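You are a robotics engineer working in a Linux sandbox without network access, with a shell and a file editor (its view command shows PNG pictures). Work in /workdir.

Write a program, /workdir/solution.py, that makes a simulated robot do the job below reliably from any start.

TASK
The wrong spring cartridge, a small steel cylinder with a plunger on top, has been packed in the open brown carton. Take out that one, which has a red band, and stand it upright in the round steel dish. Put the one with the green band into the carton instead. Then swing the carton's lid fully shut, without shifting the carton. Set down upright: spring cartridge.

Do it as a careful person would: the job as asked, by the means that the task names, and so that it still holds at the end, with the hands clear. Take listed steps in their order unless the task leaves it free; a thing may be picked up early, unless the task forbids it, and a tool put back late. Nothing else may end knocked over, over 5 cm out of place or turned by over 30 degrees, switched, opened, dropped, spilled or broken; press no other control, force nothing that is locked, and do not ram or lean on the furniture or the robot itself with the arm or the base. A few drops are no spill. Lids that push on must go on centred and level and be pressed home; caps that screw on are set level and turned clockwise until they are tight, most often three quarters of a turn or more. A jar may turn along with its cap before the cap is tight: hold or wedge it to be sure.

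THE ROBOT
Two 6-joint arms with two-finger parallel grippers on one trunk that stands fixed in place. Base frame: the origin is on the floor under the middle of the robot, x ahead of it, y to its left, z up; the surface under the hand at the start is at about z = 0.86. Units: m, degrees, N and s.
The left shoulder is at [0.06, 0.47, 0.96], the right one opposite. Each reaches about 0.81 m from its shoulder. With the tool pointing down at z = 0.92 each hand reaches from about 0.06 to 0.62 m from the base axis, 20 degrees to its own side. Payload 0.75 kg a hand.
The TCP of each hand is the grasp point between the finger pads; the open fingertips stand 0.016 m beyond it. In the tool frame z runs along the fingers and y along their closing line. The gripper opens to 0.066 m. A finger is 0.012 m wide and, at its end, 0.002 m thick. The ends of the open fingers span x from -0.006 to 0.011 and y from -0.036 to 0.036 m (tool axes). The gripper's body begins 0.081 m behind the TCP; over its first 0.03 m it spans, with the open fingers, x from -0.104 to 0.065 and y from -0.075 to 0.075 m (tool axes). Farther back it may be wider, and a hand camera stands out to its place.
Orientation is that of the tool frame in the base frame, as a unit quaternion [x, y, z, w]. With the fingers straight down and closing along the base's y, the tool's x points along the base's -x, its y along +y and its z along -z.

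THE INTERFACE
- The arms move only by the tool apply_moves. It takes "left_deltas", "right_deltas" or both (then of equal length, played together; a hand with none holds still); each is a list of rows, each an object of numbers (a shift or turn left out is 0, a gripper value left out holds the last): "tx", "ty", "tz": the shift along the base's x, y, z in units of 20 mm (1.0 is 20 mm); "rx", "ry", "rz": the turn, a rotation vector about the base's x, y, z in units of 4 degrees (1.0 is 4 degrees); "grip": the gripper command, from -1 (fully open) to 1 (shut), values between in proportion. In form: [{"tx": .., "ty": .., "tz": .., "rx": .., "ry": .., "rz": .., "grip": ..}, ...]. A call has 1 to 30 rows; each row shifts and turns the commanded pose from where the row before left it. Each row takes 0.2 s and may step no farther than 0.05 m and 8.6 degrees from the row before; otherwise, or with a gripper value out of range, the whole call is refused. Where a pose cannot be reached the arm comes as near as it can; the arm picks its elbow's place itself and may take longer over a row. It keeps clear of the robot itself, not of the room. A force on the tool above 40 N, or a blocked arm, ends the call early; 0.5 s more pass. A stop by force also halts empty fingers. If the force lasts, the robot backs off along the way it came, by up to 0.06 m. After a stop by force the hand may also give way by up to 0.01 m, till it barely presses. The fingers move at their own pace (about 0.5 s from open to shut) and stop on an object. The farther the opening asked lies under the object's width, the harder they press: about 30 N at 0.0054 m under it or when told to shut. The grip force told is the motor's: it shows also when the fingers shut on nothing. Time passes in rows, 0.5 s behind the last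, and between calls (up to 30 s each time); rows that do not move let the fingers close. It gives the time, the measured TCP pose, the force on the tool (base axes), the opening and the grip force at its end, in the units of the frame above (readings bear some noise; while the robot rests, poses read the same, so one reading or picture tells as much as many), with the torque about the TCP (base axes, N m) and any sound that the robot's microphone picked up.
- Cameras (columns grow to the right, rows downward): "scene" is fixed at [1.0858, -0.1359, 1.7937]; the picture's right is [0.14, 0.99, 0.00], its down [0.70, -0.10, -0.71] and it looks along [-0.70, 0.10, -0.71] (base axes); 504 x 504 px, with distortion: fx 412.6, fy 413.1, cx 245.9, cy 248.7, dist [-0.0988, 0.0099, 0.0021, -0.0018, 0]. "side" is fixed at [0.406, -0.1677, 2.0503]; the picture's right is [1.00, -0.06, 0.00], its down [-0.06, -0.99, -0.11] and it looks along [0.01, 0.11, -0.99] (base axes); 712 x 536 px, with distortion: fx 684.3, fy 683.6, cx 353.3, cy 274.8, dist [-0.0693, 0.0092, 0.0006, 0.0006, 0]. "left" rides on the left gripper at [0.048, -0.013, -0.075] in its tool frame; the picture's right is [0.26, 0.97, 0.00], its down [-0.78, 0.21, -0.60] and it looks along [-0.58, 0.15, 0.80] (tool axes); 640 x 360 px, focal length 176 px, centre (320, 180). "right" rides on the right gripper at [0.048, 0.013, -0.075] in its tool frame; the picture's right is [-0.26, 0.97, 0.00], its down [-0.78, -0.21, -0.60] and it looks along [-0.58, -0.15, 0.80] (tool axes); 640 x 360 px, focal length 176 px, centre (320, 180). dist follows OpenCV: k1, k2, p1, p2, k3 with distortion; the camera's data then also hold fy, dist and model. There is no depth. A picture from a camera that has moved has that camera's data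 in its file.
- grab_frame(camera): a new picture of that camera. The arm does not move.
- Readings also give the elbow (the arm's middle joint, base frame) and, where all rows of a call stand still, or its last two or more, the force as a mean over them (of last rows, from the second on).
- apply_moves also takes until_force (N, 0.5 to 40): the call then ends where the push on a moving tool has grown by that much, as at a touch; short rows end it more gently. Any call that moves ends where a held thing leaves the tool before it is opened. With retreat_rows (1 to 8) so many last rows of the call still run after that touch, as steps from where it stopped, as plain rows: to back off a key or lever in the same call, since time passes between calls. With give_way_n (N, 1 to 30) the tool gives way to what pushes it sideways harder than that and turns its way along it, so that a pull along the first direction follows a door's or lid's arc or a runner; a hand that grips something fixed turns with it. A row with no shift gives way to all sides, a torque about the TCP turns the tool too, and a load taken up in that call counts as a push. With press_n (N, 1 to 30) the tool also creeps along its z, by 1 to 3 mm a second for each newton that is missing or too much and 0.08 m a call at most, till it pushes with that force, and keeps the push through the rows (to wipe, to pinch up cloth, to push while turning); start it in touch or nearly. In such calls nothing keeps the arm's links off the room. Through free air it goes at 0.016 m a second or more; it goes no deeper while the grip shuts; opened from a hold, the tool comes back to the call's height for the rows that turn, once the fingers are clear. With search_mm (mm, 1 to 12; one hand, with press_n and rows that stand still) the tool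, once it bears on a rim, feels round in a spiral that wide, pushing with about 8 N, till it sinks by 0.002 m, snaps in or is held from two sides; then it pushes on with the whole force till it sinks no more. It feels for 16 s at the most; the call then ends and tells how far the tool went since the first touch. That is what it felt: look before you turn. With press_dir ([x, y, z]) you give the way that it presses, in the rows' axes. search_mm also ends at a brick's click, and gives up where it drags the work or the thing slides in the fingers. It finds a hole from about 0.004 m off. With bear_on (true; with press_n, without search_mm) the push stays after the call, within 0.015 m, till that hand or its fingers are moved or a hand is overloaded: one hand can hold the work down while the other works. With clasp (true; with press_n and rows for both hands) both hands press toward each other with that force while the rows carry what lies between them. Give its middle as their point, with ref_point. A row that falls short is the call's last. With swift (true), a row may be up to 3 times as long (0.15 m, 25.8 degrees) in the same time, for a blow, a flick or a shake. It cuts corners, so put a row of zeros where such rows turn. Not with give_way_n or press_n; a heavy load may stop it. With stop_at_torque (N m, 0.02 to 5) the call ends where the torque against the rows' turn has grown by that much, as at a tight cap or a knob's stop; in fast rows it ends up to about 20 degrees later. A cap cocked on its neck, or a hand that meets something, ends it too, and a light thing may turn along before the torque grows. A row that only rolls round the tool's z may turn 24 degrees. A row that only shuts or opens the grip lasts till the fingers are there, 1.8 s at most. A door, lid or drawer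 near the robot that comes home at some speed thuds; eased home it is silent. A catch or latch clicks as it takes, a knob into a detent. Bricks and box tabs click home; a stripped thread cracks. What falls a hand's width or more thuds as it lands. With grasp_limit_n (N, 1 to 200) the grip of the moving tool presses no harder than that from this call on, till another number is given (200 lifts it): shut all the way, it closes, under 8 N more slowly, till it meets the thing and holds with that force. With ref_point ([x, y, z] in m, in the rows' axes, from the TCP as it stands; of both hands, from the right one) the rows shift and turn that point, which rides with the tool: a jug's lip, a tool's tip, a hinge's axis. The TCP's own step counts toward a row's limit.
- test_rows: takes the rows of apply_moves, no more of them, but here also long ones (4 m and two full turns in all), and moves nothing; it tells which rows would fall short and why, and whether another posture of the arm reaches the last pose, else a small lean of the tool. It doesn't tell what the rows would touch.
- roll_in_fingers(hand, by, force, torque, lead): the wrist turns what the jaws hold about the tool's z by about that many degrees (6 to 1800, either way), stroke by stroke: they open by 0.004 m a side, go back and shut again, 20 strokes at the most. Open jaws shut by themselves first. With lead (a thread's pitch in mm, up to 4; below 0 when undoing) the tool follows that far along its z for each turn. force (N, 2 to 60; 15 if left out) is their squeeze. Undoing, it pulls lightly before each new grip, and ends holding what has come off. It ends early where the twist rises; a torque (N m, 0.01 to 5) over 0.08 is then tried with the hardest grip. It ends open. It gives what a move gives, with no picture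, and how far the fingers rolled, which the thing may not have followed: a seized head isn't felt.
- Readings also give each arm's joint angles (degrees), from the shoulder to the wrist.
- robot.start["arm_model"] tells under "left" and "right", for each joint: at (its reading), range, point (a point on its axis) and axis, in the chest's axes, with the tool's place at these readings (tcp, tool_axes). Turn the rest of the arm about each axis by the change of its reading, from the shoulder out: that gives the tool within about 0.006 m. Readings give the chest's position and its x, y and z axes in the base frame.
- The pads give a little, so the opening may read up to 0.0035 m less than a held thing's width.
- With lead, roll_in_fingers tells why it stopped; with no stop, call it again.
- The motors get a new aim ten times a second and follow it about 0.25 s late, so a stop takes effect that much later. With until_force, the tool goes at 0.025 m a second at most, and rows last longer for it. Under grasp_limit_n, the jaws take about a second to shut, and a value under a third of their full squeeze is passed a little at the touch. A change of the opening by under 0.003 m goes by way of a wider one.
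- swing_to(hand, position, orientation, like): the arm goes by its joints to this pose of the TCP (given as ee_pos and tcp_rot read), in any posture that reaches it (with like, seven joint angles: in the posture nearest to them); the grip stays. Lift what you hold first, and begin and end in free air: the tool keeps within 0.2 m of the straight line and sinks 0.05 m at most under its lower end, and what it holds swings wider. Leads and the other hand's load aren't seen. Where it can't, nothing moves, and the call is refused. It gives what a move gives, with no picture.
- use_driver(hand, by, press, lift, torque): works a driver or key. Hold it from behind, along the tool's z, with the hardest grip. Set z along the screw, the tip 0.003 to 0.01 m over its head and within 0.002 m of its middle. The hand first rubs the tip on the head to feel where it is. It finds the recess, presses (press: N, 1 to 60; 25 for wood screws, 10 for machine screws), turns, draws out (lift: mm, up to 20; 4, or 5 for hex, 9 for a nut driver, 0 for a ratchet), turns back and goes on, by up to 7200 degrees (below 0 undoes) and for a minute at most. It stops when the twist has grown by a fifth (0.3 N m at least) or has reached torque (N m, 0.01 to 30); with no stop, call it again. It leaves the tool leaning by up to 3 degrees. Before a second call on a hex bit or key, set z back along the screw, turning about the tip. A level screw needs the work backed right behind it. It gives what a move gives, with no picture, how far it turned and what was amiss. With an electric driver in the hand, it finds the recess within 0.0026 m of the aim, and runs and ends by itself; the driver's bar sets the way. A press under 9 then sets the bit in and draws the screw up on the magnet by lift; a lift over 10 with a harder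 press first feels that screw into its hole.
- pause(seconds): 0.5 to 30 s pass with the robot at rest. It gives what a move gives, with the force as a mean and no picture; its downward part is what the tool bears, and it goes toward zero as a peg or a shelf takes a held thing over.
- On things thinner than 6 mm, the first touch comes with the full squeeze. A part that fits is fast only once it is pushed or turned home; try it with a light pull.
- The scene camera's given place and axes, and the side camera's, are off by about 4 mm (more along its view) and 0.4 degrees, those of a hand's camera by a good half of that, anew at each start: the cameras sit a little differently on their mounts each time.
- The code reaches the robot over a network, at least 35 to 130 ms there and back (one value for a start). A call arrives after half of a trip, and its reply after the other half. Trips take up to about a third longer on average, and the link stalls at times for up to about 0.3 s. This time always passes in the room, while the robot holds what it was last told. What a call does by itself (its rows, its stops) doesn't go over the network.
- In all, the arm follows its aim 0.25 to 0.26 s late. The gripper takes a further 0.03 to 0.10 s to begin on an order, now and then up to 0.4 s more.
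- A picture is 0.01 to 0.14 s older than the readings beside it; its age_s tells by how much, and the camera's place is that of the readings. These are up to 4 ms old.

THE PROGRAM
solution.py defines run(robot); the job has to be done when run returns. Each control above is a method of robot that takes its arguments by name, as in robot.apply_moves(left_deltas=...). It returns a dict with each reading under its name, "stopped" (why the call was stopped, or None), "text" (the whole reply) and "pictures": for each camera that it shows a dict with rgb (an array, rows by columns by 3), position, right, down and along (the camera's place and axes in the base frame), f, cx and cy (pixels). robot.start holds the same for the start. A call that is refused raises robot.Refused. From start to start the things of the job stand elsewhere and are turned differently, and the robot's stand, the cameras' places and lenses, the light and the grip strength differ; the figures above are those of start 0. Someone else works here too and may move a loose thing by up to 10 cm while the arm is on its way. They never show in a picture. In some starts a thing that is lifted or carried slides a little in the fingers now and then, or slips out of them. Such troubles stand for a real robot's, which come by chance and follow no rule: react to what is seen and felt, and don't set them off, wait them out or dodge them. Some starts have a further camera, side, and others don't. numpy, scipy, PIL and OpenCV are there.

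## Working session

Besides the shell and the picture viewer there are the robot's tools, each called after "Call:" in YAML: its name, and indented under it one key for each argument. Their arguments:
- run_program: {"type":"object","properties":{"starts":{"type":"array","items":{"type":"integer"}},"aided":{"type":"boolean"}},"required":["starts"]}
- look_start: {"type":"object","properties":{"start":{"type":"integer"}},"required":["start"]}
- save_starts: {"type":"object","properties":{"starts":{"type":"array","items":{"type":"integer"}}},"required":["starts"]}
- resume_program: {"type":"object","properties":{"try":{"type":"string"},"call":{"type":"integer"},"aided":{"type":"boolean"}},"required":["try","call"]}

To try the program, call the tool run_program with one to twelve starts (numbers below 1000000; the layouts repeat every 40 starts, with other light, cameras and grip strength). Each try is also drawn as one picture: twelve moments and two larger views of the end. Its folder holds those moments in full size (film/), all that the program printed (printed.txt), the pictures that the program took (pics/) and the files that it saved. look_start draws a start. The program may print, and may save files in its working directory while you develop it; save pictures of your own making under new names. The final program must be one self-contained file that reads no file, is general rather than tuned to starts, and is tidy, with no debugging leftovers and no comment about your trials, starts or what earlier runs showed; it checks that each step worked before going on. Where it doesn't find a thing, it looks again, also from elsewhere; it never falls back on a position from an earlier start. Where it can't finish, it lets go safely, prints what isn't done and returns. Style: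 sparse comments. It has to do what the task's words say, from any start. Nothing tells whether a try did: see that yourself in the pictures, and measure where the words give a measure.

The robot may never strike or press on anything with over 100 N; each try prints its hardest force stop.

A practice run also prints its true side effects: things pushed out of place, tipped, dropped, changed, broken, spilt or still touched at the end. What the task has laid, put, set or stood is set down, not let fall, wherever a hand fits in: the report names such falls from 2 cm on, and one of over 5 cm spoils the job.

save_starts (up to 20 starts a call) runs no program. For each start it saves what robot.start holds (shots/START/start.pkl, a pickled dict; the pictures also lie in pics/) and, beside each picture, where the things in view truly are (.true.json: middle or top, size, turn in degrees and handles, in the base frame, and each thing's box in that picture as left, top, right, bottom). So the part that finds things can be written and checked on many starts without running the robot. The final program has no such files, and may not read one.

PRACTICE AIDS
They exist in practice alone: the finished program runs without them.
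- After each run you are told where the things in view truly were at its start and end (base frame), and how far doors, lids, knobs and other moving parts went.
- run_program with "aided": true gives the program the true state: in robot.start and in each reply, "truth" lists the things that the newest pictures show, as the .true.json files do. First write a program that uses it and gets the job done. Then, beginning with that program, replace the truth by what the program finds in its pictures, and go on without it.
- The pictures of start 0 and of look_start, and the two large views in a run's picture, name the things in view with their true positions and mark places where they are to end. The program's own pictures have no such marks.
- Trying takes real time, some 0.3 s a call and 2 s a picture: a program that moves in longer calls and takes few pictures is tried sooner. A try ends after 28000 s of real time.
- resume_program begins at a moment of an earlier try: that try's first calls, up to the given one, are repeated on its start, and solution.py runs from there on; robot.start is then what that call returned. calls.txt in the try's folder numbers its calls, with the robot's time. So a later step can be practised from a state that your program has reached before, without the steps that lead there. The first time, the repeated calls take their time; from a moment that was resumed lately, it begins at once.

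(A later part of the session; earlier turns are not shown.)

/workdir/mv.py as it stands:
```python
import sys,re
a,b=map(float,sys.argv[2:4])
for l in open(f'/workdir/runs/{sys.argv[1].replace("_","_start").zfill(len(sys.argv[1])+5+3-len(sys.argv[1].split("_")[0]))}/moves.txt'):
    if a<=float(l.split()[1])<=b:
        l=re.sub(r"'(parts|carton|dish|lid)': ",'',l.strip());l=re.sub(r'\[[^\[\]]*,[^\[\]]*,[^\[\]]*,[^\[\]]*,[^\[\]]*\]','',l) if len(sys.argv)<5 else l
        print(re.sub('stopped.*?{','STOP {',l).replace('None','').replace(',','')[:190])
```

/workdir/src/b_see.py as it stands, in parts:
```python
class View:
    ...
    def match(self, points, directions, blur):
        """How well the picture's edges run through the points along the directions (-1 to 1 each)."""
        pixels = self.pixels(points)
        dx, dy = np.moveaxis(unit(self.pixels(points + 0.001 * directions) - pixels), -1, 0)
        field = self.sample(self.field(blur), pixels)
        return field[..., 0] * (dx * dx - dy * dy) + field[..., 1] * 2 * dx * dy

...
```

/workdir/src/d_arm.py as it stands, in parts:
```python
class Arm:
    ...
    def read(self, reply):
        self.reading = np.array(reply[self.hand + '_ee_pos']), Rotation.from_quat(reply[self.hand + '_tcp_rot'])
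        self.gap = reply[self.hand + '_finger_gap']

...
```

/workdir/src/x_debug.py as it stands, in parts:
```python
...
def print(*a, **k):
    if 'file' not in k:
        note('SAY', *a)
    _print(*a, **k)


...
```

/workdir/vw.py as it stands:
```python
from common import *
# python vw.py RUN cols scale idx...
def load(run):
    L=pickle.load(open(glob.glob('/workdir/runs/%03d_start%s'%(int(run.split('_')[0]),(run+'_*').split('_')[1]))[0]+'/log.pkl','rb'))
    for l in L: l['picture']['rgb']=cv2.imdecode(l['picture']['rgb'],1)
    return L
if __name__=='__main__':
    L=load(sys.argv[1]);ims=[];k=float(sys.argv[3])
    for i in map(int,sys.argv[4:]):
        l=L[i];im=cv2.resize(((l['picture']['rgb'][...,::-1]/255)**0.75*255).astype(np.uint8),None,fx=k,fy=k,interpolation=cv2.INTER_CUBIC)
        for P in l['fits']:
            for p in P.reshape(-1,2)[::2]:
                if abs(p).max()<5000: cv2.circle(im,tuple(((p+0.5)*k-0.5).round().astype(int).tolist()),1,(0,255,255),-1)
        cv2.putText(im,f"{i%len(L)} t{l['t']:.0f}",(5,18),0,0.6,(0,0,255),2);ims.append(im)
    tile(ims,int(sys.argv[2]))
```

```bash
cd /workdir && python vw.py 30_114 2 1.2 30 34 37 40 && python mv.py 30_114 180 208; grep -n "" runs/030_start114/calls.txt | sed -n 130,146p | cut -c1-200
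```

```text
123 180.7 right 3 [445 -59 934] 0.0117 26.2 [-10.9 -12.2 -2.7]   {[([470 -249 887] 0) ([445 -53 906] 5)] [470 -250] [450 -50 0.0] 110.1}
124 181.7 right 2 [444 -59 924] 0.0117 25.7 [-7.2 -8.3 -0.7]   {[([470 -249 887] 0) ([444 -54 896] 3)] [470 -250] [450 -50 0.0] 110.1}
126 183.3 right 2 [448 -54 918] 0.0117 25.8 [-21.2 -24.0 -6.1]   {[([470 -249 887] 0) ([448 -49 890] 3)] [470 -250] [450 -50 0.0] 110.1}
127 184.4 right 2 [448 -54 918] 0.0114 25.8 [-8.5 -10.5 0.5]   {[([470 -249 887] 0) ([448 -49 890] 3)] [470 -250] [450 -50 0.0] 110.1}
128 185.4 right 2 [449 -53 915] 0.0114 25.8 [-6.3 -6.1 1.9]   {[([470 -249 887] 0) ([449 -48 887] 3)] [470 -250] [450 -50 0.0] 110.1}
129 186.4 right 2 [450 -52 914] 0.0114 26.1 [4.6 4.0 4.8]   {[([470 -249 887] 0) ([449 -47 886] 3)] [470 -250] [450 -50 0.0] 110.1}
130 187.4 right 2 [450 -52 912] 0.0114 25.8 [4.1 4.8 5.9]   {[([470 -249 887] 0) ([449 -47 884] 3)] [470 -250] [450 -50 0.0] 110.1}
131 188.4 right 2 [450 -52 910] 0.0114 25.6 [4.1 4.0 5.1]   {[([470 -249 887] 0) ([449 -47 882] 3)] [470 -250] [450 -50 0.0] 110.1}
132 189.4 right 2 [450 -52 908] 0.0114 25.7 [4.4 4.0 6.0]   {[([470 -249 887] 0) ([449 -47 880] 3)] [470 -250] [450 -50 0.0] 110.1}
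133 190.5 right 2 [449 -53 905] 0.0114 26.5 [10.4 11.7 9.6]   {[([470 -249 887] 0) ([449 -47 877] 3)] [470 -250] [450 -50 0.0] 110.1}
134 191.5 right 2 [450 -52 904] 0.0114 26.2 [14.8 17.1 15.7]   {[([470 -249 887] 0) ([449 -47 877] 3)] [470 -250] [450 -50 0.0] 110.1}
135 192.5 right 2 [450 -52 904] 0.0114 25.8 [14.4 15.3 15.8]   {[([470 -249 887] 0) ([449 -47 877] 3)] [470 -250] [450 -50 0.0] 110.2}
136 194.1 right 3 [453 -54 905] 0.0453 0.0 [9.7 7.1 12.5]   {[([470 -249 887] 0) ([438 -42 877] 3)] [470 -250] [450 -50 0.0] 110.2}
137 195.7 right 4 [443 -56 914] 0.0455 0.1 [-9.5 -10.3 -5.8]   {[([470 -249 887] 0) ([427 -46 886] 1)] [470 -250] [450 -50 0.0] 110.2}
138 196.9 right 3 [445 -54 928] 0.0455 0.0 [4.3 6.3 -1.5]   {[([470 -249 887] 0) ([429 -43 901] 2)] [470 -250] [450 -50 0.0] 110.2}
139 198.1 right 3 [445 -58 942] 0.0455 0.0 [10.4 11.1 -4.3]   {[([470 -249 887] 0) ([429 -48 914] 2)] [470 -250] [450 -50 0.0] 110.2}
140 199.3 right 3 [444 -65 966] 0.0455 0.0 [22.1 24.6 3.0]   {[([470 -249 887] 0) ([429 -54 938] 3)] [470 -250] [450 -50 0.0] 110.2}
141 201.0 right 5 [438 -84 998] 0.0455 0.1 [23.6 25.6 6.9]   {[([470 -249 887] 0) ([421 -73 971] 1)] [470 -250] [450 -50 0.0] 110.2}
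142 202.5 right 4 [ 436  -83 1021] 0.0455 0.0 [8.4 10.1 -2.5]   {[([470 -249 887] 0) ([421 -71 994] 5)] [470 -250] [450 -50 0.0] 110.2}
143 206.7 right 18 [ 306 -473 1151] 0.0455 0.1 [6.9 1.8 -1.5]   {[([470 -249 887] 0) ([305 -489 1122] 2)] [470 -250] [450 -50 0.0] 110.2}
130:130 187.4 s apply_moves
131:131 188.4 s apply_moves
132:132 189.4 s apply_moves
133:133 190.5 s apply_moves
134:134 191.5 s apply_moves
135:135 192.5 s apply_moves
136:136 194.1 s apply_moves
137:137 195.7 s apply_moves
138:138 196.9 s apply_moves
139:139 198.1 s apply_moves
140:140 199.3 s apply_moves
141:141 201.0 s apply_moves
142:142 202.5 s apply_moves
143:143 206.7 s apply_moves
144:144 206.8 s grab_frame
145:145 206.9 s grab_frame
146:146 212.3 s apply_moves
```

View /workdir/v/a.png

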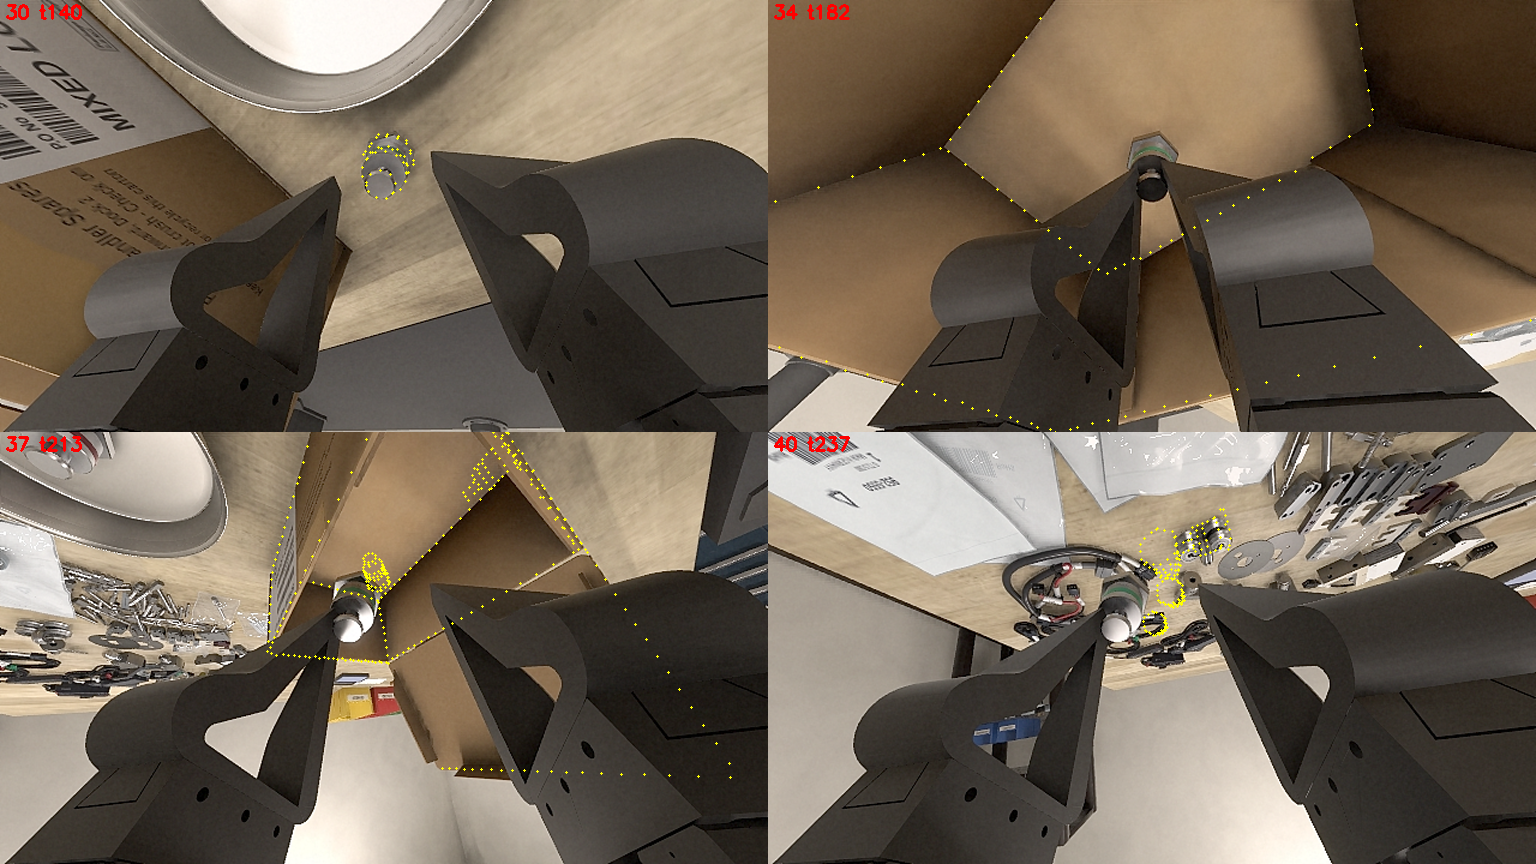

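```bash
cd /workdir && for d in runs/0[12][0-9]_* runs/030_*; do [ -f $d/trace.txt ] || continue; n=$(grep -c "grip 0 0.01[0-5]" $d/trace.txt); m=$(grep "touch" $d/trace.txt | grep -c "load (\[[-0-9]*, [-0-9]*, \(2[6-9]\|3[0-9]\)\]"); [ "$n$m" != 00 ] && echo -n "$(basename $d):$n/$m  "; done; echo; python mv.py 30_114 138 182; python br.py 30_114 100 122 | grep "grasp\|choose\|found"
```

```text
014_start1:1/1  014_start10:1/1  014_start3:1/1  014_start9:1/1  016_start10:2/0  016_start19:2/2  018_start11:1/1  018_start14:1/1  018_start2:2/1  018_start23:2/0  018_start39:1/1  019_start15:2/2  019_start16:3/1  019_start17:2/1  019_start18:4/2  019_start21:2/1  019_start25:2/1  019_start28:2/1  019_start29:2/1  020_start41:1/2  020_start45:1/1  020_start47:1/1  020_start49:2/0  026_start49:1/1  026_start87:2/2  026_start99:1/1  029_start89:1/1  030_start112:1/1  030_start114:1/1  030_start121:2/0  030_start127:1/0  030_start129:1/2  
94 139.1 right 3 [ 370 -207  920] 0.0462 0.0 [2.1 1.4 7.3]   {[([470 -249 887] 0) ([373 -205 873] 0)] [470 -250] [450 -50 0.0] 110.1}
95 140.3 right 3 [ 370 -208  903] 0.0462 0.1 [1.0 0.3 6.0]   {[([470 -249 887] 0) ([373 -205 873] 0)] [470 -250] [450 -50 0.0] 110.1}
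97 142.1 right 3 [ 370 -208  903] 0.0119 26.0 [-4.3 -6.0 2.5]   {[([470 -249 887] 0) ([374 -205 875] 8)] [470 -250] [450 -50 0.0] 110.1}
98 143.8 right 3 [ 356 -207  905] 0.0119 26.0 [2.1 2.1 -8.8]   {[([470 -249 887] 0) ([359 -203 877] 5)] [470 -250] [450 -50 0.0] 110.1}
99 145.0 right 3 [ 357 -204  918] 0.0117 25.7 [-0.5 -0.1 -10.6]   {[([470 -249 887] 0) ([360 -200 891] 7)] [470 -250] [450 -50 0.0] 110.1}
100 146.2 right 3 [ 359 -203  936] 0.0117 25.7 [0.0 -0.8 -10.0]   {[([470 -249 887] 0) ([362 -199 908] 7)] [470 -250] [450 -50 0.0] 110.1}
101 147.4 right 3 [ 359 -203  950] 0.0117 26.1 [-1.0 1.3 -10.7]   {[([470 -249 887] 0) ([362 -199 923] 8)] [470 -250] [450 -50 0.0] 110.1}
102 148.7 right 3 [ 360 -204  965] 0.0117 26.0 [0.0 0.4 -9.4]   {[([470 -249 887] 0) ([363 -200 938] 8)] [470 -250] [450 -50 0.0] 110.1}
103 150.7 right 7 [ 359 -204 1036] 0.0117 25.8 [-0.5 1.0 -10.3]   {[([470 -249 887] 0) ([361 -201 1008] 4)] [470 -250] [450 -50 0.0] 110.1}
104 151.9 right 3 [ 359 -204 1056] 0.0117 25.6 [1.3 0.2 -10.0]   {[([470 -249 887] 0) ([362 -200 1029] 7)] [470 -250] [450 -50 0.0] 110.1}
105 158.5 right 30 [ 412 -117 1053] 0.0117 26.5 [-5.8 -4.6 -2.2]   {[([470 -249 887] 0) ([405 -115 1025] 7)] [470 -250] [450 -50 0.0] 110.1}
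106 161.2 right 10 [ 431  -91 1030] 0.0117 26.0 [6.8 5.9 -0.5]   {[([470 -249 887] 0) ([430 -86 1003] 4)] [470 -250] [450 -50 0.0] 110.1}
107 162.6 right 4 [ 429  -89 1056] 0.0117 26.3 [23.7 22.9 11.9]   {[([470 -249 887] 0) ([429 -82 1029] 8)] [470 -250] [450 -50 0.0] 110.1}
109 164.6 right 2 [ 432  -93 1055] 0.0117 25.9 [-3.8 -2.8 1.9]   {[([470 -249 887] 0) ([432 -87 1028] 7)] [470 -250] [450 -50 0.0] 110.1}
110 165.8 right 3 [ 436  -90 1041] 0.0117 26.3 [3.2 3.3 6.8]   {[([470 -249 887] 0) ([436 -84 1014] 7)] [470 -250] [450 -50 0.0] 110.1}
111 167.1 right 3 [ 435  -87 1024] 0.0117 25.9 [-21.4 -22.2 -13.0]   {[([470 -249 887] 0) ([435 -82 997] 5)] [470 -250] [450 -50 0.0] 110.1}
112 168.3 right 3 [ 436  -81 1018] 0.0117 25.5 [4.0 2.8 6.5]   {[([470 -249 887] 0) ([436 -76 991] 5)] [470 -250] [450 -50 0.0] 110.1}
113 169.6 right 3 [436 -81 996] 0.0117 26.3 [-12.9 -14.9 -6.2]   {[([470 -249 887] 0) ([436 -77 968] 3)] [470 -250] [450 -50 0.0] 110.1}
115 171.4 right 3 [435 -78 983] 0.0117 25.7 [-13.2 -14.7 -4.7]   {[([470 -249 887] 0) ([435 -74 955] 1)] [470 -250] [450 -50 0.0] 110.1}
116 172.6 right 3 [440 -70 973] 0.0117 26.3 [0.3 -0.2 4.7]   {[([470 -249 887] 0) ([439 -65 945] 3)] [470 -250] [450 -50 0.0] 110.1}
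117 173.9 right 3 [441 -64 954] 0.0117 26.1 [1.2 1.5 4.7]   {[([470 -249 887] 0) ([440 -60 926] 2)] [470 -250] [450 -50 0.0] 110.1}
119 175.8 right 3 [441 -63 926] 0.0117 26.4 [14.2 15.6 3.7]   {[([470 -249 887] 0) ([440 -59 898] 2)] [470 -250] [450 -50 0.0] 110.1}
120 177.0 right 3 [442 -65 926] 0.0117 26.0 [-1.3 -1.2 -8.2]   {[([470 -249 887] 0) ([442 -60 899] 2)] [470 -250] [450 -50 0.0] 110.1}
121 178.2 right 3 [443 -64 935] 0.0117 25.8 [2.7 3.7 -7.3]   {[([470 -249 887] 0) ([443 -60 908] 3)] [470 -250] [450 -50 0.0] 110.1}
122 179.4 right 3 [448 -59 936] 0.0117 26.5 [15.2 15.3 3.9]   {[([470 -249 887] 0) ([448 -54 909] 5)] [470 -250] [450 -50 0.0] 110.1}
123 180.7 right 3 [445 -59 934] 0.0117 26.2 [-10.9 -12.2 -2.7]   {[([470 -249 887] 0) ([445 -53 906] 5)] [470 -250] [450 -50 0.0] 110.1}
124 181.7 right 2 [444 -59 924] 0.0117 25.7 [-7.2 -8.3 -0.7]   {[([470 -249 887] 0) ([444 -54 896] 3)] [470 -250] [450 -50 0.0] 110.1}
 100.5    grasp right 0.0 15 [ 342 -287  889][33  4  0]
 120.8 found green [ 377 -208  876] [ 0.  0. 10.] 0.72
 120.8    grasp right 0.0 4 [ 374 -209  889][159   0  -6]
 120.8    grasp left 0.0 -90 [ 370 -202  886][-93  43  28]
 120.8    grasp right 0.017 13 [ 373 -208  906][157  -4  -6]
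 120.8    grasp right 0.017 13 [ 373 -208  906][157  -4  -6]
 120.8 choose ('r', 'head', 'carton', np.int64(13))
```

```bash
cd /workdir && python br.py 30_121; python br.py 30_127
```

```text
030_start121 choose r body dish 9 19:pick 43:off11 43:<the hand is held up.> choose r head dish 8 63:pick gap0.013 88:put dish 101:!!SLIP 101:<the cartridge slipped out of the fingers.> choose r body lay -8 138:pick 174:off8 174:<the hand is held up.> 178:off9 choose r body lay -7 202:pick 236:off16 236:<the hand is held up.> choose r body lay -5 263:pick 299:off12 299:<the hand is held up.> choose r body lay -2 334:pick 365:off9 365:<the hand is held up.> 370:off10 398:!!short row 7 (row 7: the arm is stretched; short by 0.008 m and 0.0 398:!!short row 1 (row 1: the arm is stretched; short by 0.007 m and 0.0 choose r body lay -10 403:pick gap0.0216 445:put lay 472:!!SLIP 472:<the cartridge slipped out of the fingers.> choose l body lay 5 480:pick gap0.0213 513:put lay stand lay stand touch 1 load ([-3, 1, 11], -72) choose r body dish 20 582:pick 596:<the cartridge is out of sight.> choose r body dish 20 608:pick gap0.0216 630:put dish touch -1 load ([1, 0, 13], 1) choose r head carton 11 686:pick gap0.013 705:put carton 708:!!SLIP 708:<the cartridge slipped out of the fingers.> 1115:<Giving up: the green cartridge cant be found.> 1127:<Not done: stand the green cartridge in the carton;> 1127 DONE 694 {[([469, -149, 887], 0)], [470, -150], [449, 29, 2.0], 119.0}
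030_start127 choose r body dish 8 17:pick gap0.021 39:put dish 43:F40 43:put dish 49:F40 49:put dish 53:F40 53:put dish 58:F40 58:put dish 64:F40 64:put dish 70:F40 70:put dish 78:F40 78:put dish touch 1 load ([2, 0, 17], 18) choose r body stand 16 144:pick gap0.0214 164:put stand touch 2 load ([2, 0, 12], -7) choose r head carton 1 204:pick gap0.0128 228:put carton 232:!!SLIP 232:<the cartridge slipped out of the fingers.> choose l body carton -2 240:pick gap0.021 277:put carton touch 0 load ([3, 0, 13], 24) 381:swing_lid lidseen 0.0 3.8 open 0.34 410:press_lid touch -5 load None lidseen 0.0 1.1 open 0.25 438:<Done.> 438 DONE 293 {[([454, -199, 887], 0), ([447, 45, 876], 0)], [453, -201], [450, 50, 0.0], 1.1}
```

```bash
cd /workdir && python br.py 30_121 15 102 | cut -c1-170; python mv.py 30_121 30 46 a
```

```text
  19.6 #4 call 10 right {[([450, 51, 876], 0), ([240, -209, 873], 0)], [470, -150], [450, 50, 0.0], 110.1}
  19.6    at [ 406  -23 1027] want [ 405  -23 1027][52 32  0] dz 5 E [-1.7 -0.7 -2.8] gap 0.0659
  19.6    hand [1 3 3] [-1.4  0.3  0.1] 0.63
  19.6    spots [[468, 52], [444, 34]]
  19.6    cart [458  44 878] moved [ 1 -2 -1] axis [-1.  3. 57.] fit 0.66 red 0.3
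  19.6 found red [458  43 879] [ 0.  0. 10.] 0.66
  19.6    grasp right 0.0 9 [455  43 892][61 16 -8]
  19.6    grasp right 0.0 9 [455  43 892][61 16 -8]
  19.6 choose ('r', 'body', 'dish', np.int64(9))
  19.6 BEGIN pick
  23.5 grip 0.046 0.0459 [ 406  -23 1030]
  23.5    grasp right 0.0 9 [455  43 892][61 16 -8]
  23.5    way [455  43 892][61 16 -8] [ 438   18 1027][ 56  22 -10] [13 16 19 20 20 20 20 20 20 20]
  23.5    route right [ 438   18 1027][ 56  22 -10] 4 20
  26.3 #5 call 14 right {[([450, 51, 876], 0), ([240, -209, 873], 0)], [470, -150], [450, 50, 0.0], 110.1}
  26.3    at [ 438   19 1026] want [ 438   18 1027][ 56  22 -10] dz 8 E [-3.1 -0.5 -2.7] gap 0.0459
  26.3    hand [  8 -10  -6] [3.1 0.8 1.9] 0.68
  26.3    cart [450  50 881] moved [-7  7  2] axis [-0.  1. 57.] fit 0.77 red 0.25
  26.3    grasp right 0.0 4 [448  50 892][ 61  19 -11]
  26.3    way [448  50 892][ 61  19 -11] [ 431   36 1027][56 28 -9] [ 9 12 19 20 20 20 20 20 20 20]
  26.3    route right [ 431   36 1027][56 28 -9] 2 -13
  32.5 #6 call 19 right {[([450, 51, 876], 0), ([240, -209, 873], 0)], [470, -150], [450, 50, 0.0], 110.1}
  32.5    at [439  50 978] want [441  51 982][56 28 -9] dz 2 E [-0.   0.3 -0.8] gap 0.0459
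  32.5    hand [-2  0 -1] [ 0.5 -0.4 -0.3] 0.75
  32.5    cart [452  51 879] moved [1 0 0] axis [-1.  0. 57.] fit 0.83 red 0.37
  37.1 #7 call 23 right {[([450, 51, 876], 0), ([240, -209, 873], 0)], [470, -150], [450, 50, 0.0], 110.1}
  37.1    at [450  63 937] want [450  64 937][56 28 -9] dz 1 E [ 0.4 -0.1 -1.1] gap 0.0459
  37.1    hand [ 1  0 -1] [ 0.4 -0.3 -0.3] 0.73
  37.1    cart [451  51 879] moved [-1  1  0] axis [-1. -1. 57.] fit 0.83 red 0.39
  43.2    reach off 11 [  1  -1 -11] [451  56 907][ 61  22 -11]
  43.2 SAY Trying again: the hand is held up.
  43.2 BEGIN survey
  43.2    way [451  56 907][ 61  22 -11] [ 432   29 1027][ 56  28 -11] [-21  17  20  20  20  20  20  20  20]
  52.2    route right [ 300 -470 1158][0 0 0] 19 20
  56.6 #8 call 37 scene {[([450, 51, 876], 0), ([240, -209, 873], 0)], [470, -150], [450, 50, 0.0], 110.1}
  56.6 #9 call 38 side {[([450, 51, 876], 0), ([240, -209, 873], 0)], [470, -150], [450, 50, 0.0], 110.1}
  56.6 carton [455  52] [ -0.4 108. ] 0.73
  56.6 dish [ 476 -149] 0.84
  56.6    route right [ 400  -17 1026][53 32  0] 18 20
  63.4 #10 call 41 right {[([450, 51, 876], 0), ([240, -209, 873], 0)], [470, -150], [450, 50, 0.0], 110.1}
  63.4    at [ 401  -17 1026] want [ 400  -17 1026][53 32  0] dz -1 E [ 0.9 -0.4 -1.5] gap 0.0459
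  63.4    hand [5 1 3] [-0.8  0.8  0.9] 0.67
  63.4    spots [[458, 58], [434, 40], [344, 109]]
  63.4    cart [451  52 879] moved [0 0 0] axis [-1. -1. 57.] fit 0.67 red 0.29
  63.4 found red [451  51 879] [ 0.  0. 10.] 0.67
  63.4    grasp right 0.0 1 [448  51 892][ 62  20 -12]
  63.4    grasp left 0.0 -28 [445  52 891][-1 39  0]
  63.4    grasp right 0.017 8 [448  51 909][ 56  20 -11]
  63.4    grasp left 0.017 -26 [444  51 907][-1 44  0]
  63.4    grasp right 0.017 8 [448  51 909][ 56  20 -11]
  63.4 choose ('r', 'head', 'dish', np.int64(8))
  63.4 BEGIN pick
  67.7 grip 0.046 0.0459 [ 401  -16 1030]
  67.7    grasp right 0.017 8 [448  51 909][ 56  20 -11]
  67.7    way [448  51 909][ 56  20 -11] [ 427   25 1029][ 51  26 -11] [13 17 20 20 20 20 20 20 20]
  67.7    route right [ 427   25 1029][ 51  26 -11] 3 20
  70.2 #11 call 45 right {[([450, 51, 876], 0), ([240, -209, 873], 0)], [470, -150], [450, 50, 0.0], 110.1}
  70.2    at [ 427   26 1029] want [ 427   25 1029][ 51  26 -11] dz 3 E [ 0.1  0.4 -0.6] gap 0.0459
  70.2    hand [ 0 -3 -1] [ 1.  -0.2  0.2] 0.62
  70.2    cart [450  52 881] moved [-1  1  2] axis [ 0. -0. 57.] fit 0.8 red 0.28
  70.2    grasp right 0.017 5 [447  52 909][ 54  23 -11]
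  70.2    way [447  52 909][ 54  23 -11] [ 433   33 1029][ 54  29 -11] [10 16 19 20 20 20 20 20 20]
  70.2    route right [ 433   33 1029][ 54  29 -11] 2 20
  74.2 #12 call 48 right {[([450, 51, 876], 0), ([240, -209, 873], 0)], [470, -150], [450, 50, 0.0], 110.1}
  74.2    at [438  42 996] want [440  42 999][ 54  29 -11] dz 1 E [ 1.1  0.2 -0.3] gap 0.0459
  74.2    hand [0 1 0] [-0.1  0.1 -0. ] 0.68
  74.2    cart [450  52 881] moved [-1 -1  2] axis [-0. -1. 57.] fit 0.83 red 0.33
  78.5 #13 call 52 right {[([450, 51, 876], 0), ([240, -209, 873], 0)], [470, -150], [450, 50, 0.0], 110.1}
  78.5    at [450  52 948] want [449  54 954][ 54  29 -11] dz 1 E [ 1.   0.2 -0.3] gap 0.0459
  78.5    hand [-1  3  0] [-0.3 -0.3 -0.6] 0.74
  78.5    cart [451  51 880] moved [ 0 -1  1] axis [-1. -0. 57.] fit 0.84 red 0.41
  82.9 #14 call 56 right {[([450, 51, 876], 0), ([240, -209, 873], 0)], [470, -150], [450, 50, 0.0], 110.1}
  82.9    at [448  50 912] want [448  50 909][ 54  23 -11] dz 0 E [ 0.7 -0.1 -0.9] gap 0.0459
  82.9    hand [-1  0 -1] [ 0.1 -1.2 -2.3] 0.71
  82.9    cart [452  51 878] moved [ 1  0 -1] axis [-2. -1. 57.] fit 0.78 red 0.26
  85.6 #15 call 59 right {[([450, 51, 876], 0), ([240, -209, 873], 0)], [470, -150], [450, 50, 0.0], 110.1}
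  85.6    at [448  50 909] want [448  50 909][ 54  23 -11] dz 0 E [ 0.8 -1.3 -3.3] gap 0.0459
  85.6    hand [-1  0 -2] [-0.1 -0.4 -0.8] 0.72
  85.6    cart [452  51 877] moved [ 0  1 -2] axis [-2. -1. 57.] fit 0.8 red 0.28
  88.1 grip 0 0.013 [448  51 909]
  88.1 BEGIN put
  88.1    drop dish 20 [ 474 -151  920][54 24  0]
  88.1    drop dish 20 [ 474 -151  920][54 24  0]
  88.1    way [ 474 -151  920][54 24  0] [ 474 -151 1055][54 24  0] [20 20 20 20 20 20 20 20 20 20]
  88.1    way [448  50 909][ 54  23 -11] [ 422   21 1059][54 29 -9] [ 9 17 20 20 20 20 20 20 20 20 20]
  99.7    route right [ 474 -151 1055][54 24  0] 7 20
 101.8    !! stopped in row 7 (right hand): the held thing left the tool; the commanded pose is now the measured one ['heard: click, thud']
 101.8 SAY Trying again: the cartridge slipped out of the fingers.
 101.8 BEGIN survey
 101.8    route right [ 300 -470 1158][0 0 0] 15 20

17 30.9 right 3 [ 432   38 1025] 0.0459 0.0 [18.5 28.6 8.2] [56.7 39.7 0.0 41.8 -9.8 70.1 2.4]  {[([450 51 876] 0) ([240 -209 873] 0)] [470 -150] [450 50 0.0] 110.1}
18 32.5 right 5 [439  50 976] 0.0459 0.0 [3.4 4.8 7.1] [56.7 43.3 0.0 44.3 -9.9 64.3 3.4]  {[([450 51 876] 0) ([240 -209 873] 0)] [470 -150] [450 50 0.0] 110.1}
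20 34.8 right 3 [444  55 961] 0.0459 0.0 [-17.7 -25.6 -6.2] [56.5 47.1 0.0 39.8 -9.7 66.3 3.0]  {[([450 51 876] 0) ([240 -209 873] 0)] [470 -150] [450 50 0.0] 110.1}
21 35.9 right 2 [447  59 951] 0.0459 0.1 [-5.9 -7.9 1.6] [56.5 48.4 0.0 39.3 -10.0 65.1 3.0]  {[([450 51 876] 0) ([240 -209 873] 0)] [470 -150] [450 50 0.0] 110.1}
22 37.1 right 3 [450  63 936] 0.0459 0.0 [-4.1 -5.4 1.8] [56.5 50.0 0.0 39.3 -10.0 63.3 3.6]  {[([450 51 876] 0) ([240 -209 873] 0)] [470 -150] [450 50 0.0] 110.1}
24 39.1 right 3 [455  61 922] 0.0459 0.1 [-19.4 -27.0 -5.5] [55.9 54.6 0.0 32.3 -9.0 68.7 1.2]  {[([450 51 876] 0) ([240 -209 873] 0)] [470 -150] [450 50 0.0] 110.1}
25 40.2 right 3 [453  57 911] 0.0459 0.0 [1.4 3.9 4.3] [55.9 55.6 0.0 31.9 -9.1 70.2 -3.4]  {[([450 51 876] 0) ([240 -209 873] 0)] [470 -150] [450 50 0.0] 110.1}
26 41.2 right 2 [451  54 898] 0.0459 0.0 [9.4 14.9 3.7] [55.9 55.6 0.0 34.2 -9.3 69.1 -3.4]  {[([450 51 876] 0) ([240 -209 873] 0)] [470 -150] [450 50 0.0] 110.1}
27 42.2 right 2 [452  55 912] 0.0459 0.1 [-16.7 -26.5 -5.2] [55.9 55.7 0.0 31.5 -9.3 71.2 -3.6]  {[([450 51 876] 0) ([240 -209 873] 0)] [470 -150] [450 50 0.0] 110.1}
28 43.2 right 2 [452  56 897] 0.0459 0.1 [13.2 21.0 1.9] [55.9 55.6 0.0 34.3 -9.3 68.5 -3.6]  {[([450 51 876] 0) ([240 -209 873] 0)] [470 -150] [450 50 0.0] 110.1}
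29 44.7 right 4 [451  58 905] 0.0459 0.0 [10.2 15.7 -2.7] [56.8 55.3 0.0 33.9 -12.0 68.6 3.1]  {[([450 51 876] 0) ([240 -209 873] 0)] [470 -150] [450 50 0.0] 110.1}
30 45.7 right 2 [453  62 918] 0.0459 0.0 [20.0 32.1 1.8] [56.8 54.2 0.0 34.1 -11.9 67.6 3.6]  {[([450 51 876] 0) ([240 -209 873] 0)] [470 -150] [450 50 0.0] 110.1}
```

```bash
cd /workdir && cat > t_slip.py <<'E'
import glob,re
rows=[]
for d in sorted(glob.glob('runs/0*')):
    try: L=open(d+'/trace.txt').read().split('\n')
    except: continue
    if int(d[5:8])<14: continue
    cur=None;o=[]
    for l in L:
        m=re.match(r'\s*([\d.]+) grip 0 (0\.0[0-9]+)',l)
        if m and float(m[2])>0.008: cur=[float(m[1]),'H' if float(m[2])<0.017 else 'b',float(m[2])]
        if cur and 'DROP' in l: cur=None
        if cur and ('left the tool' in l or 'slipped out' in l): o.append(f"{cur[1]}:SLIP@{float(l[:6])-cur[0]:.0f}");cur=None
        m=re.search(r'touch \S+ load \(\[(\S+), (\S+), (\S+)\]',l)
        if cur and m: o.append(f"{cur[1]}:{m[3]}");cur=None
    if any('SLIP' in x or (x[0]=='b' and int(x[2:])>20) or x[0]=='H' for x in o): print(d[5:],' '.join(o))
    rows+=o
for k in 'bH': print(k,sum(x[0]==k for x in rows),sum(x[0]==k and 'SLIP' in x for x in rows))
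E
python t_slip.py; python br.py 30_121 680 712 | grep -v "route\|way \|   drop" | cut -c1-170 | tail -22; python mv.py 30_121 703 712
```

```text
014_start1 H:31 b:14
014_start10 H:35
014_start3 H:30 b:15
014_start9 b:13 H:31
016_start10 H:SLIP@3 H:SLIP@10 b:10 b:12 b:18 b:16
016_start19 H:31 H:34
018_start11 H:36 b:SLIP@4 b:10 b:9 b:10
018_start14 H:36 b:20
018_start2 H:SLIP@7 b:SLIP@9 b:14 b:12 H:32 b:10
018_start23 H:SLIP@19 b:9 b:SLIP@4 b:13 H:43 b:13
018_start39 H:38 b:14
019_start15 H:34 H:36
019_start16 H:54 H:SLIP@4 b:SLIP@3 b:10 H:33
019_start17 H:36 H:68
019_start18 H:SLIP@3 H:SLIP@16 b:8 b:11 H:37 H:29
019_start21 H:37 H:46
019_start25 H:34 H:66
019_start28 H:39 H:58
019_start29 H:34 H:55
020_start41 H:30 b:15 b:26
020_start45 H:29 b:16 b:21
020_start47 b:12 b:SLIP@3 b:8 H:30
020_start49 H:SLIP@6 H:24
020_start75 b:SLIP@10 b:16 b:12
020_start76 b:SLIP@11 b:17 b:13
020_start78 b:14 b:SLIP@3 b:19
026_start49 b:14 H:30
026_start87 H:32 b:15 b:20 H:SLIP@3 b:26
026_start89 b:SLIP@108
026_start99 H:30 b:12
029_start89 H:32 b:SLIP@3 b:SLIP@3 b:7 b:12
030_start112 H:28 b:20
030_start114 b:15 H:32
030_start121 H:SLIP@14 b:SLIP@26 b:11 b:13 H:SLIP@3
030_start127 b:17 b:12 H:SLIP@3 b:13
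030_start129 b:SLIP@30 b:11 b:12 b:29 H:30
b 120 13
H 50 12
 697.4 #91 call 483 right {[([469, -149, 887], 0), ([240, -209, 873], 0)], [470, -150], [449, 29, 2.0], 119.0}
 697.4    at [ 239 -214  995] want [ 240 -209  996][55 24  0] dz -2 E [ 1.5 -0.5 -1.9] gap 0.0464
 697.4    cart [ 243 -206  873] moved [ 1  0 -3] axis [-2. -0. 57.] fit 0.62 red -0.11
 699.1 #92 call 485 right {[([469, -149, 887], 0), ([240, -209, 873], 0)], [470, -150], [449, 29, 2.0], 119.0}
 699.1    at [ 240 -215  951] want [ 240 -210  951][55 24  0] dz -2 E [ 1.5 -0.5 -1.9] gap 0.0464
 699.1    cart [ 242 -207  875] moved [ 0  0 -1] axis [-2. -1. 57.] fit 0.71 red -0.23
 700.9 #93 call 487 right {[([469, -149, 887], 0), ([240, -209, 873], 0)], [470, -150], [449, 29, 2.0], 119.0}
 700.9    at [ 240 -215  907] want [ 240 -210  906][55 24  0] dz -1 E [ 1.5 -0.5 -1.9] gap 0.0464
 700.9    cart [ 242 -208  874] moved [ 0  0 -2] axis [-2. -1. 57.] fit 0.74 red -0.41
 703.2 #94 call 490 right {[([469, -149, 887], 0), ([240, -209, 873], 0)], [470, -150], [449, 29, 2.0], 119.0}
 703.2    at [ 240 -211  906] want [ 240 -211  906][55 24  0] dz 1 E [ 1.5 -0.5 -1.9] gap 0.0464
 703.2    cart [ 242 -208  876] moved [0 0 0] axis [-2. -0. 57.] fit 0.73 red -0.4
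 705.1 grip 0 0.013 [ 240 -210  906]
 705.1 BEGIN put
 708.3    !! stopped in row 11 (right hand): the held thing left the tool; the commanded pose is now the measured one ['heard: thud, thud, thud']
 708.3 SAY Trying again: the cartridge slipped out of the fingers.
 708.3 BEGIN survey
 711.1 #95 call 494 scene {[([469, -149, 887], 0), ([471, -582, 12], 95)], [470, -150], [449, 29, 2.0], 119.0}
 711.1 #96 call 495 side {[([469, -149, 887], 0), ([471, -582, 12], 95)], [470, -150], [449, 29, 2.0], 119.0}
 711.1 carton [454  31] [  1.9 118. ] 0.71
 711.1 dish [ 476 -148] 0.85

489 703.2 right 2 [ 240 -211  905] 0.0464 0.0 [-5.2 -10.9 -2.2]   {[([469 -149 887] 0) ([240 -209 873] 0)] [470 -150] [449 29 2.0] 119.0}
491 705.1 right 3 [ 240 -210  905] 0.013 22.5 [-6.0 -8.2 -0.1]   {[([469 -149 887] 0) ([240 -209 874] 0)] [470 -150] [449 29 2.0] 119.0}
492 708.3 right 11 [ 238 -215 1038] 0.0 18.1 [1.7 3.7 6.3]  STOP {[([469 -149 887] 0) ([475 -510 16] 98)] [470 -150] [449 29 2.0] 119.0}
493 711.1 right 11 [ 299 -468 1156] 0.0 18.3 [-9.0 1.2 -11.6]   {[([469 -149 887] 0) ([471 -582 12] 95)] [470 -150] [449 29 2.0] 119.0}
```

```bash
cd /workdir && cat > solution.py <<'E'
import numpy as np
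def run(robot):
    def say(tag,r):
        p=[(np.round(np.array(t['centre'])*1000).astype(int).tolist(),t['tilt']) for t in r['truth'] if t['name']=='spring cartridge']
        print(tag,np.round(np.array(r['right_ee_pos'])*1000),r['right_finger_gap'],r['right_wrist_force'],p[-1:],r['stopped'])
    def mv(tag,n=1,rest=2,**k):
        say(tag,robot.apply_moves(right_deltas=[k]*n+[{'tx':0}]*rest))
    robot.grab_frame(camera='right')
    mv('shut',grip=1,rest=4)
    mv('open',grip=-0.39,rest=4)
    for i in range(4): mv('down',tz=-0.15)
    robot.grab_frame(camera='right')
    mv('shut',grip=1,rest=4)
    mv('open',grip=-0.39,rest=4)
    robot.grab_frame(camera='right')
    mv('up',4,tz=0.6)
    robot.grab_frame(camera='right')
E
```

```text
(no output)
```

Call:
resume_program:
  try: "030_start114"
  call: 136
  aided: true

```text
start 114: the program ran to its end; ended at 209 s after 13 calls; force stops 0; side effects: spring cartridge is still touched; spring cartridge plunger is still touched; picture: runs/031_start114/film.png
truly, at the start (base frame, m): spring cartridge middle [0.45, -0.049, 0.876], turned -90.0 degrees; dish top [0.47, -0.25, 0.874], turned -90.0 degrees; spring cartridge middle [0.342, -0.29, 0.873], turned 103.0 degrees; parts carton middle [0.45, -0.05, 0.916], turned 0.0 degrees; carton lid middle [0.45, 0.061, 1.054], turned to 110.1 degrees (shut 0.0, open 175.0); cartridge plunger middle [0.342, -0.29, 0.892], slid to -0.0 (shut 0.0, open 0.009); tare key middle [0.52, 0.446, 0.888], slid to -0.0 (shut 0.0, open 0.002); sample key middle [0.52, 0.42, 0.888], slid to -0.0 (shut 0.0, open 0.002); tester power switch middle [0.528, 0.62, 0.895], turned to -35.0 degrees (shut -35.0, open 35.0); gauge zero key middle [0.579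, 0.285, 0.985], slid to -0.0 (shut 0.0, open 0.002); gauge spindle middle [0.589, 0.285, 0.998], slid to -0.0 (shut 0.0, open 0.03); lifting lever middle [0.579, 0.221, 1.044], turned to 0.0 degrees (shut 0.0, open 30.0); steel parts dish middle [0.47, -0.25, 0.881], turned -90.0 degrees; counting scale middle [0.61, 0.47, 0.886], turned -90.0 degrees; carton tuck flap middle [0.45, 0.077, 1.128], turned to -4.0 degrees (shut -4.0, open 35.0); bagged timing belt middle [0.62, -0.43, 0.865], turned 16.0 degrees
truly, at the end (base frame, m): spring cartridge middle [0.47, -0.249, 0.887], turned -91.0 degrees; dish top [0.47, -0.25, 0.874], turned -90.0 degrees; spring cartridge middle [0.432, -0.043, 0.901], turned -172.0 degrees; parts carton middle [0.45, -0.05, 0.916], turned 0.0 degrees; carton lid middle [0.45, 0.062, 1.053], turned to 110.4 degrees (shut 0.0, open 175.0); cartridge plunger middle [0.432, -0.044, 0.92], slid to -0.0 (shut 0.0, open 0.009); cartridge plunger middle [0.47, -0.249, 0.906], slid to -0.0 (shut 0.0, open 0.009); steel parts dish middle [0.47, -0.25, 0.881], turned -90.0 degrees; carton tuck flap middle [0.45, 0.078, 1.128], turned to -4.0 degrees (shut -4.0, open 35.0); bagged adjusting bolt middle [0.673, -0.188, 0.865], turned -7.0 degrees; bagged guide strips middle [0.706, -0.131, 0.864], turned 14.0 degrees; long adjusting screw middle [0.658, -0.256, 0.866], turned -33.0 degrees; short adjusting bolt middle [0.658, -0.264, 0.864], turned -25.0 degrees; round spring post middle [0.678, -0.234, 0.862], turned -174.0 degrees; round spring post middle [0.692, -0.221, 0.862], turned 171.0 degrees; bagged adjusting bolt top middle [0.711, -0.191, 0.863], turned to 0.3 degrees (shut 0.0, open 70.0)
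truly, parts that move: carton lid turns from 0 (shut) to 175 (open) degrees: 110.1 at the start, 110.1 to 110.4 on the way, 110.4 at the end; cartridge plunger slides from 0 (shut) to 9 (open) mm: -0 at the start, -0.1 to -0 on the way, -0 at the end; tare key slides from 0 (shut) to 2 (open) mm: -0 at the start, -0 to -0 on the way, -0 at the end; sample key slides from 0 (shut) to 2 (open) mm: -0 at the start, -0 to -0 on the way, -0 at the end; tester power switch turns from -35 (shut) to 35 (open) degrees: -35 at the start, -35 to -35 on the way, -35 at the end; gauge zero key slides from 0 (shut) to 2 (open) mm: -0 at the start, -0 to -0 on the way, -0 at the end; gauge spindle slides from 0 (shut) to 30 (open) mm: -0 at the start, -0 to -0 on the way, -0 at the end; lifting lever turns from 0 (shut) to 30 (open) degrees: 0 at the start, 0 to 0 on the way, 0 at the end
shut [449. -50. 904.] 0.0125 [8.1, 8.1, 11.3] [([448, -45, 877], 2)] None
open [453. -54. 905.] 0.0451 [1.2, -0.5, 8.0] [([438, -42, 877], 2)] None
down [453. -54. 905.] 0.0451 [14.7, 12.8, 16.0] [([437, -42, 877], 2)] None
down [453. -53. 904.] 0.0451 [15.9, 15.0, 19.7] [([438, -41, 877], 1)] None
down [454. -52. 904.] 0.0453 [13.9, 13.2, 20.6] [([438, -41, 876], 1)] None
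down [454. -52. 905.] 0.0453 [14.2, 13.3, 21.7] [([438, -40, 876], 1)] None
shut [447. -46. 904.] 0.0125 [-14.6, -14.6, 11.1] [([446, -41, 876], 1)] None
open [455. -52. 905.] 0.0451 [9.0, 7.2, 18.8] [([439, -40, 877], 2)] None
up [449. -54. 929.] 0.0455 [-19.8, -22.4, -6.9] [([432, -43, 901], 2)] None
```

```bash
cd /workdir && ls runs/031_start114/pics | head -20; python - <<'E'
import cv2,glob,numpy as np
fs=sorted(glob.glob('/workdir/runs/031_start114/pics/*right.png'))
ims=[cv2.resize(cv2.imread(f)[70:230,220:380],None,fx=3,fy=3,interpolation=cv2.INTER_CUBIC) for f in fs[-4:]]
im=np.hstack(ims);cv2.imwrite('/workdir/v/a.png',((im/255)**0.6*255).astype(np.uint8))
E
```

```text
164_right.json
164_right.png
172_right.json
172_right.png
175_right.json
175_right.png
178_right.json
178_right.png
```

View /workdir/v/a.png

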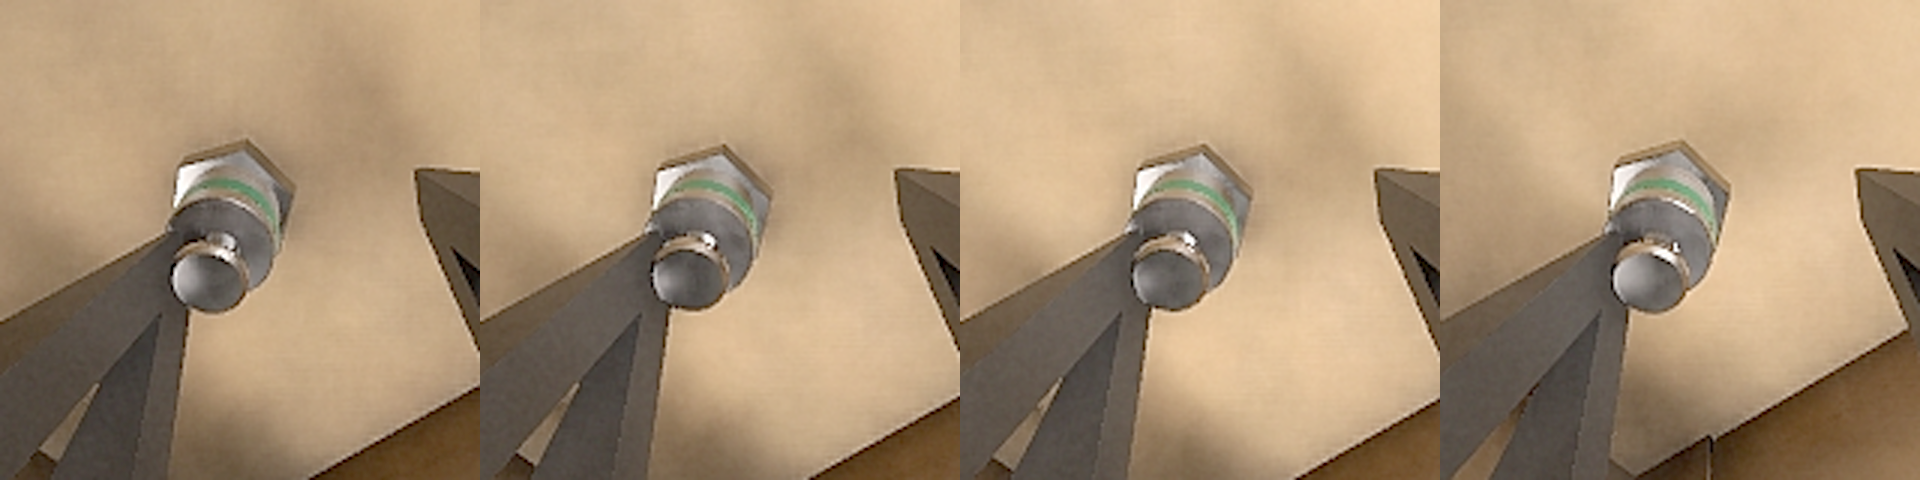

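```bash
cd /workdir && grep -h "grip 0 0.01[0-6]" runs/0[123]*/trace.txt | awk '{print $4}' | sort | uniq -c | tr '\n' ' '; cat > solution.py <<'E'
import numpy as np
from scipy.spatial.transform import Rotation as R
def run(robot):
    A=R.from_quat(robot.start['right_tcp_rot']).as_matrix()
    def say(tag,r):
        p=[(np.array(t['centre'])*1000,t['tilt']) for t in r['truth'] if t['name']=='spring cartridge']
        B=R.from_quat(r['right_tcp_rot']).as_matrix()
        print(tag,np.round(np.array(r['right_ee_pos'])*1000),r['right_wrist_force'],np.round((p[-1][0]-np.array(r['right_ee_pos'])*1000)@B),p[-1][1],r['stopped'])
    def mv(tag,n=1,rest=2,t=(0,0,0),r=(0,0,0)):
        k=dict(zip(('tx','ty','tz','rx','ry','rz'),np.r_[A@t/20/n,A@r/4/n].tolist()))
        say(tag,robot.apply_moves(right_deltas=[k]*n+[{'tx':0}]*rest))
    robot.grab_frame(camera='right')
    mv('down',2,t=(0,0,10))
    mv('x+',4,t=(12,0,0))
    mv('x-',8,t=(-24,0,0))
    mv('x0',4,t=(12,0,0))
    mv('rx+',4,r=(12,0,0))
    mv('rx-',8,r=(-24,0,0))
    mv('rx0',4,r=(12,0,0))
    mv('ry+',4,r=(0,15,0))
    mv('ry-',8,r=(0,-30,0))
    mv('ry0',4,r=(0,15,0))
    mv('up',4,t=(0,0,-50))
E
```

```text
      1 0.0119       2 0.0125       3 0.0126       6 0.0127       1 0.0128      23 0.0129      11 0.013       1 0.0131       2 0.0133 
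```

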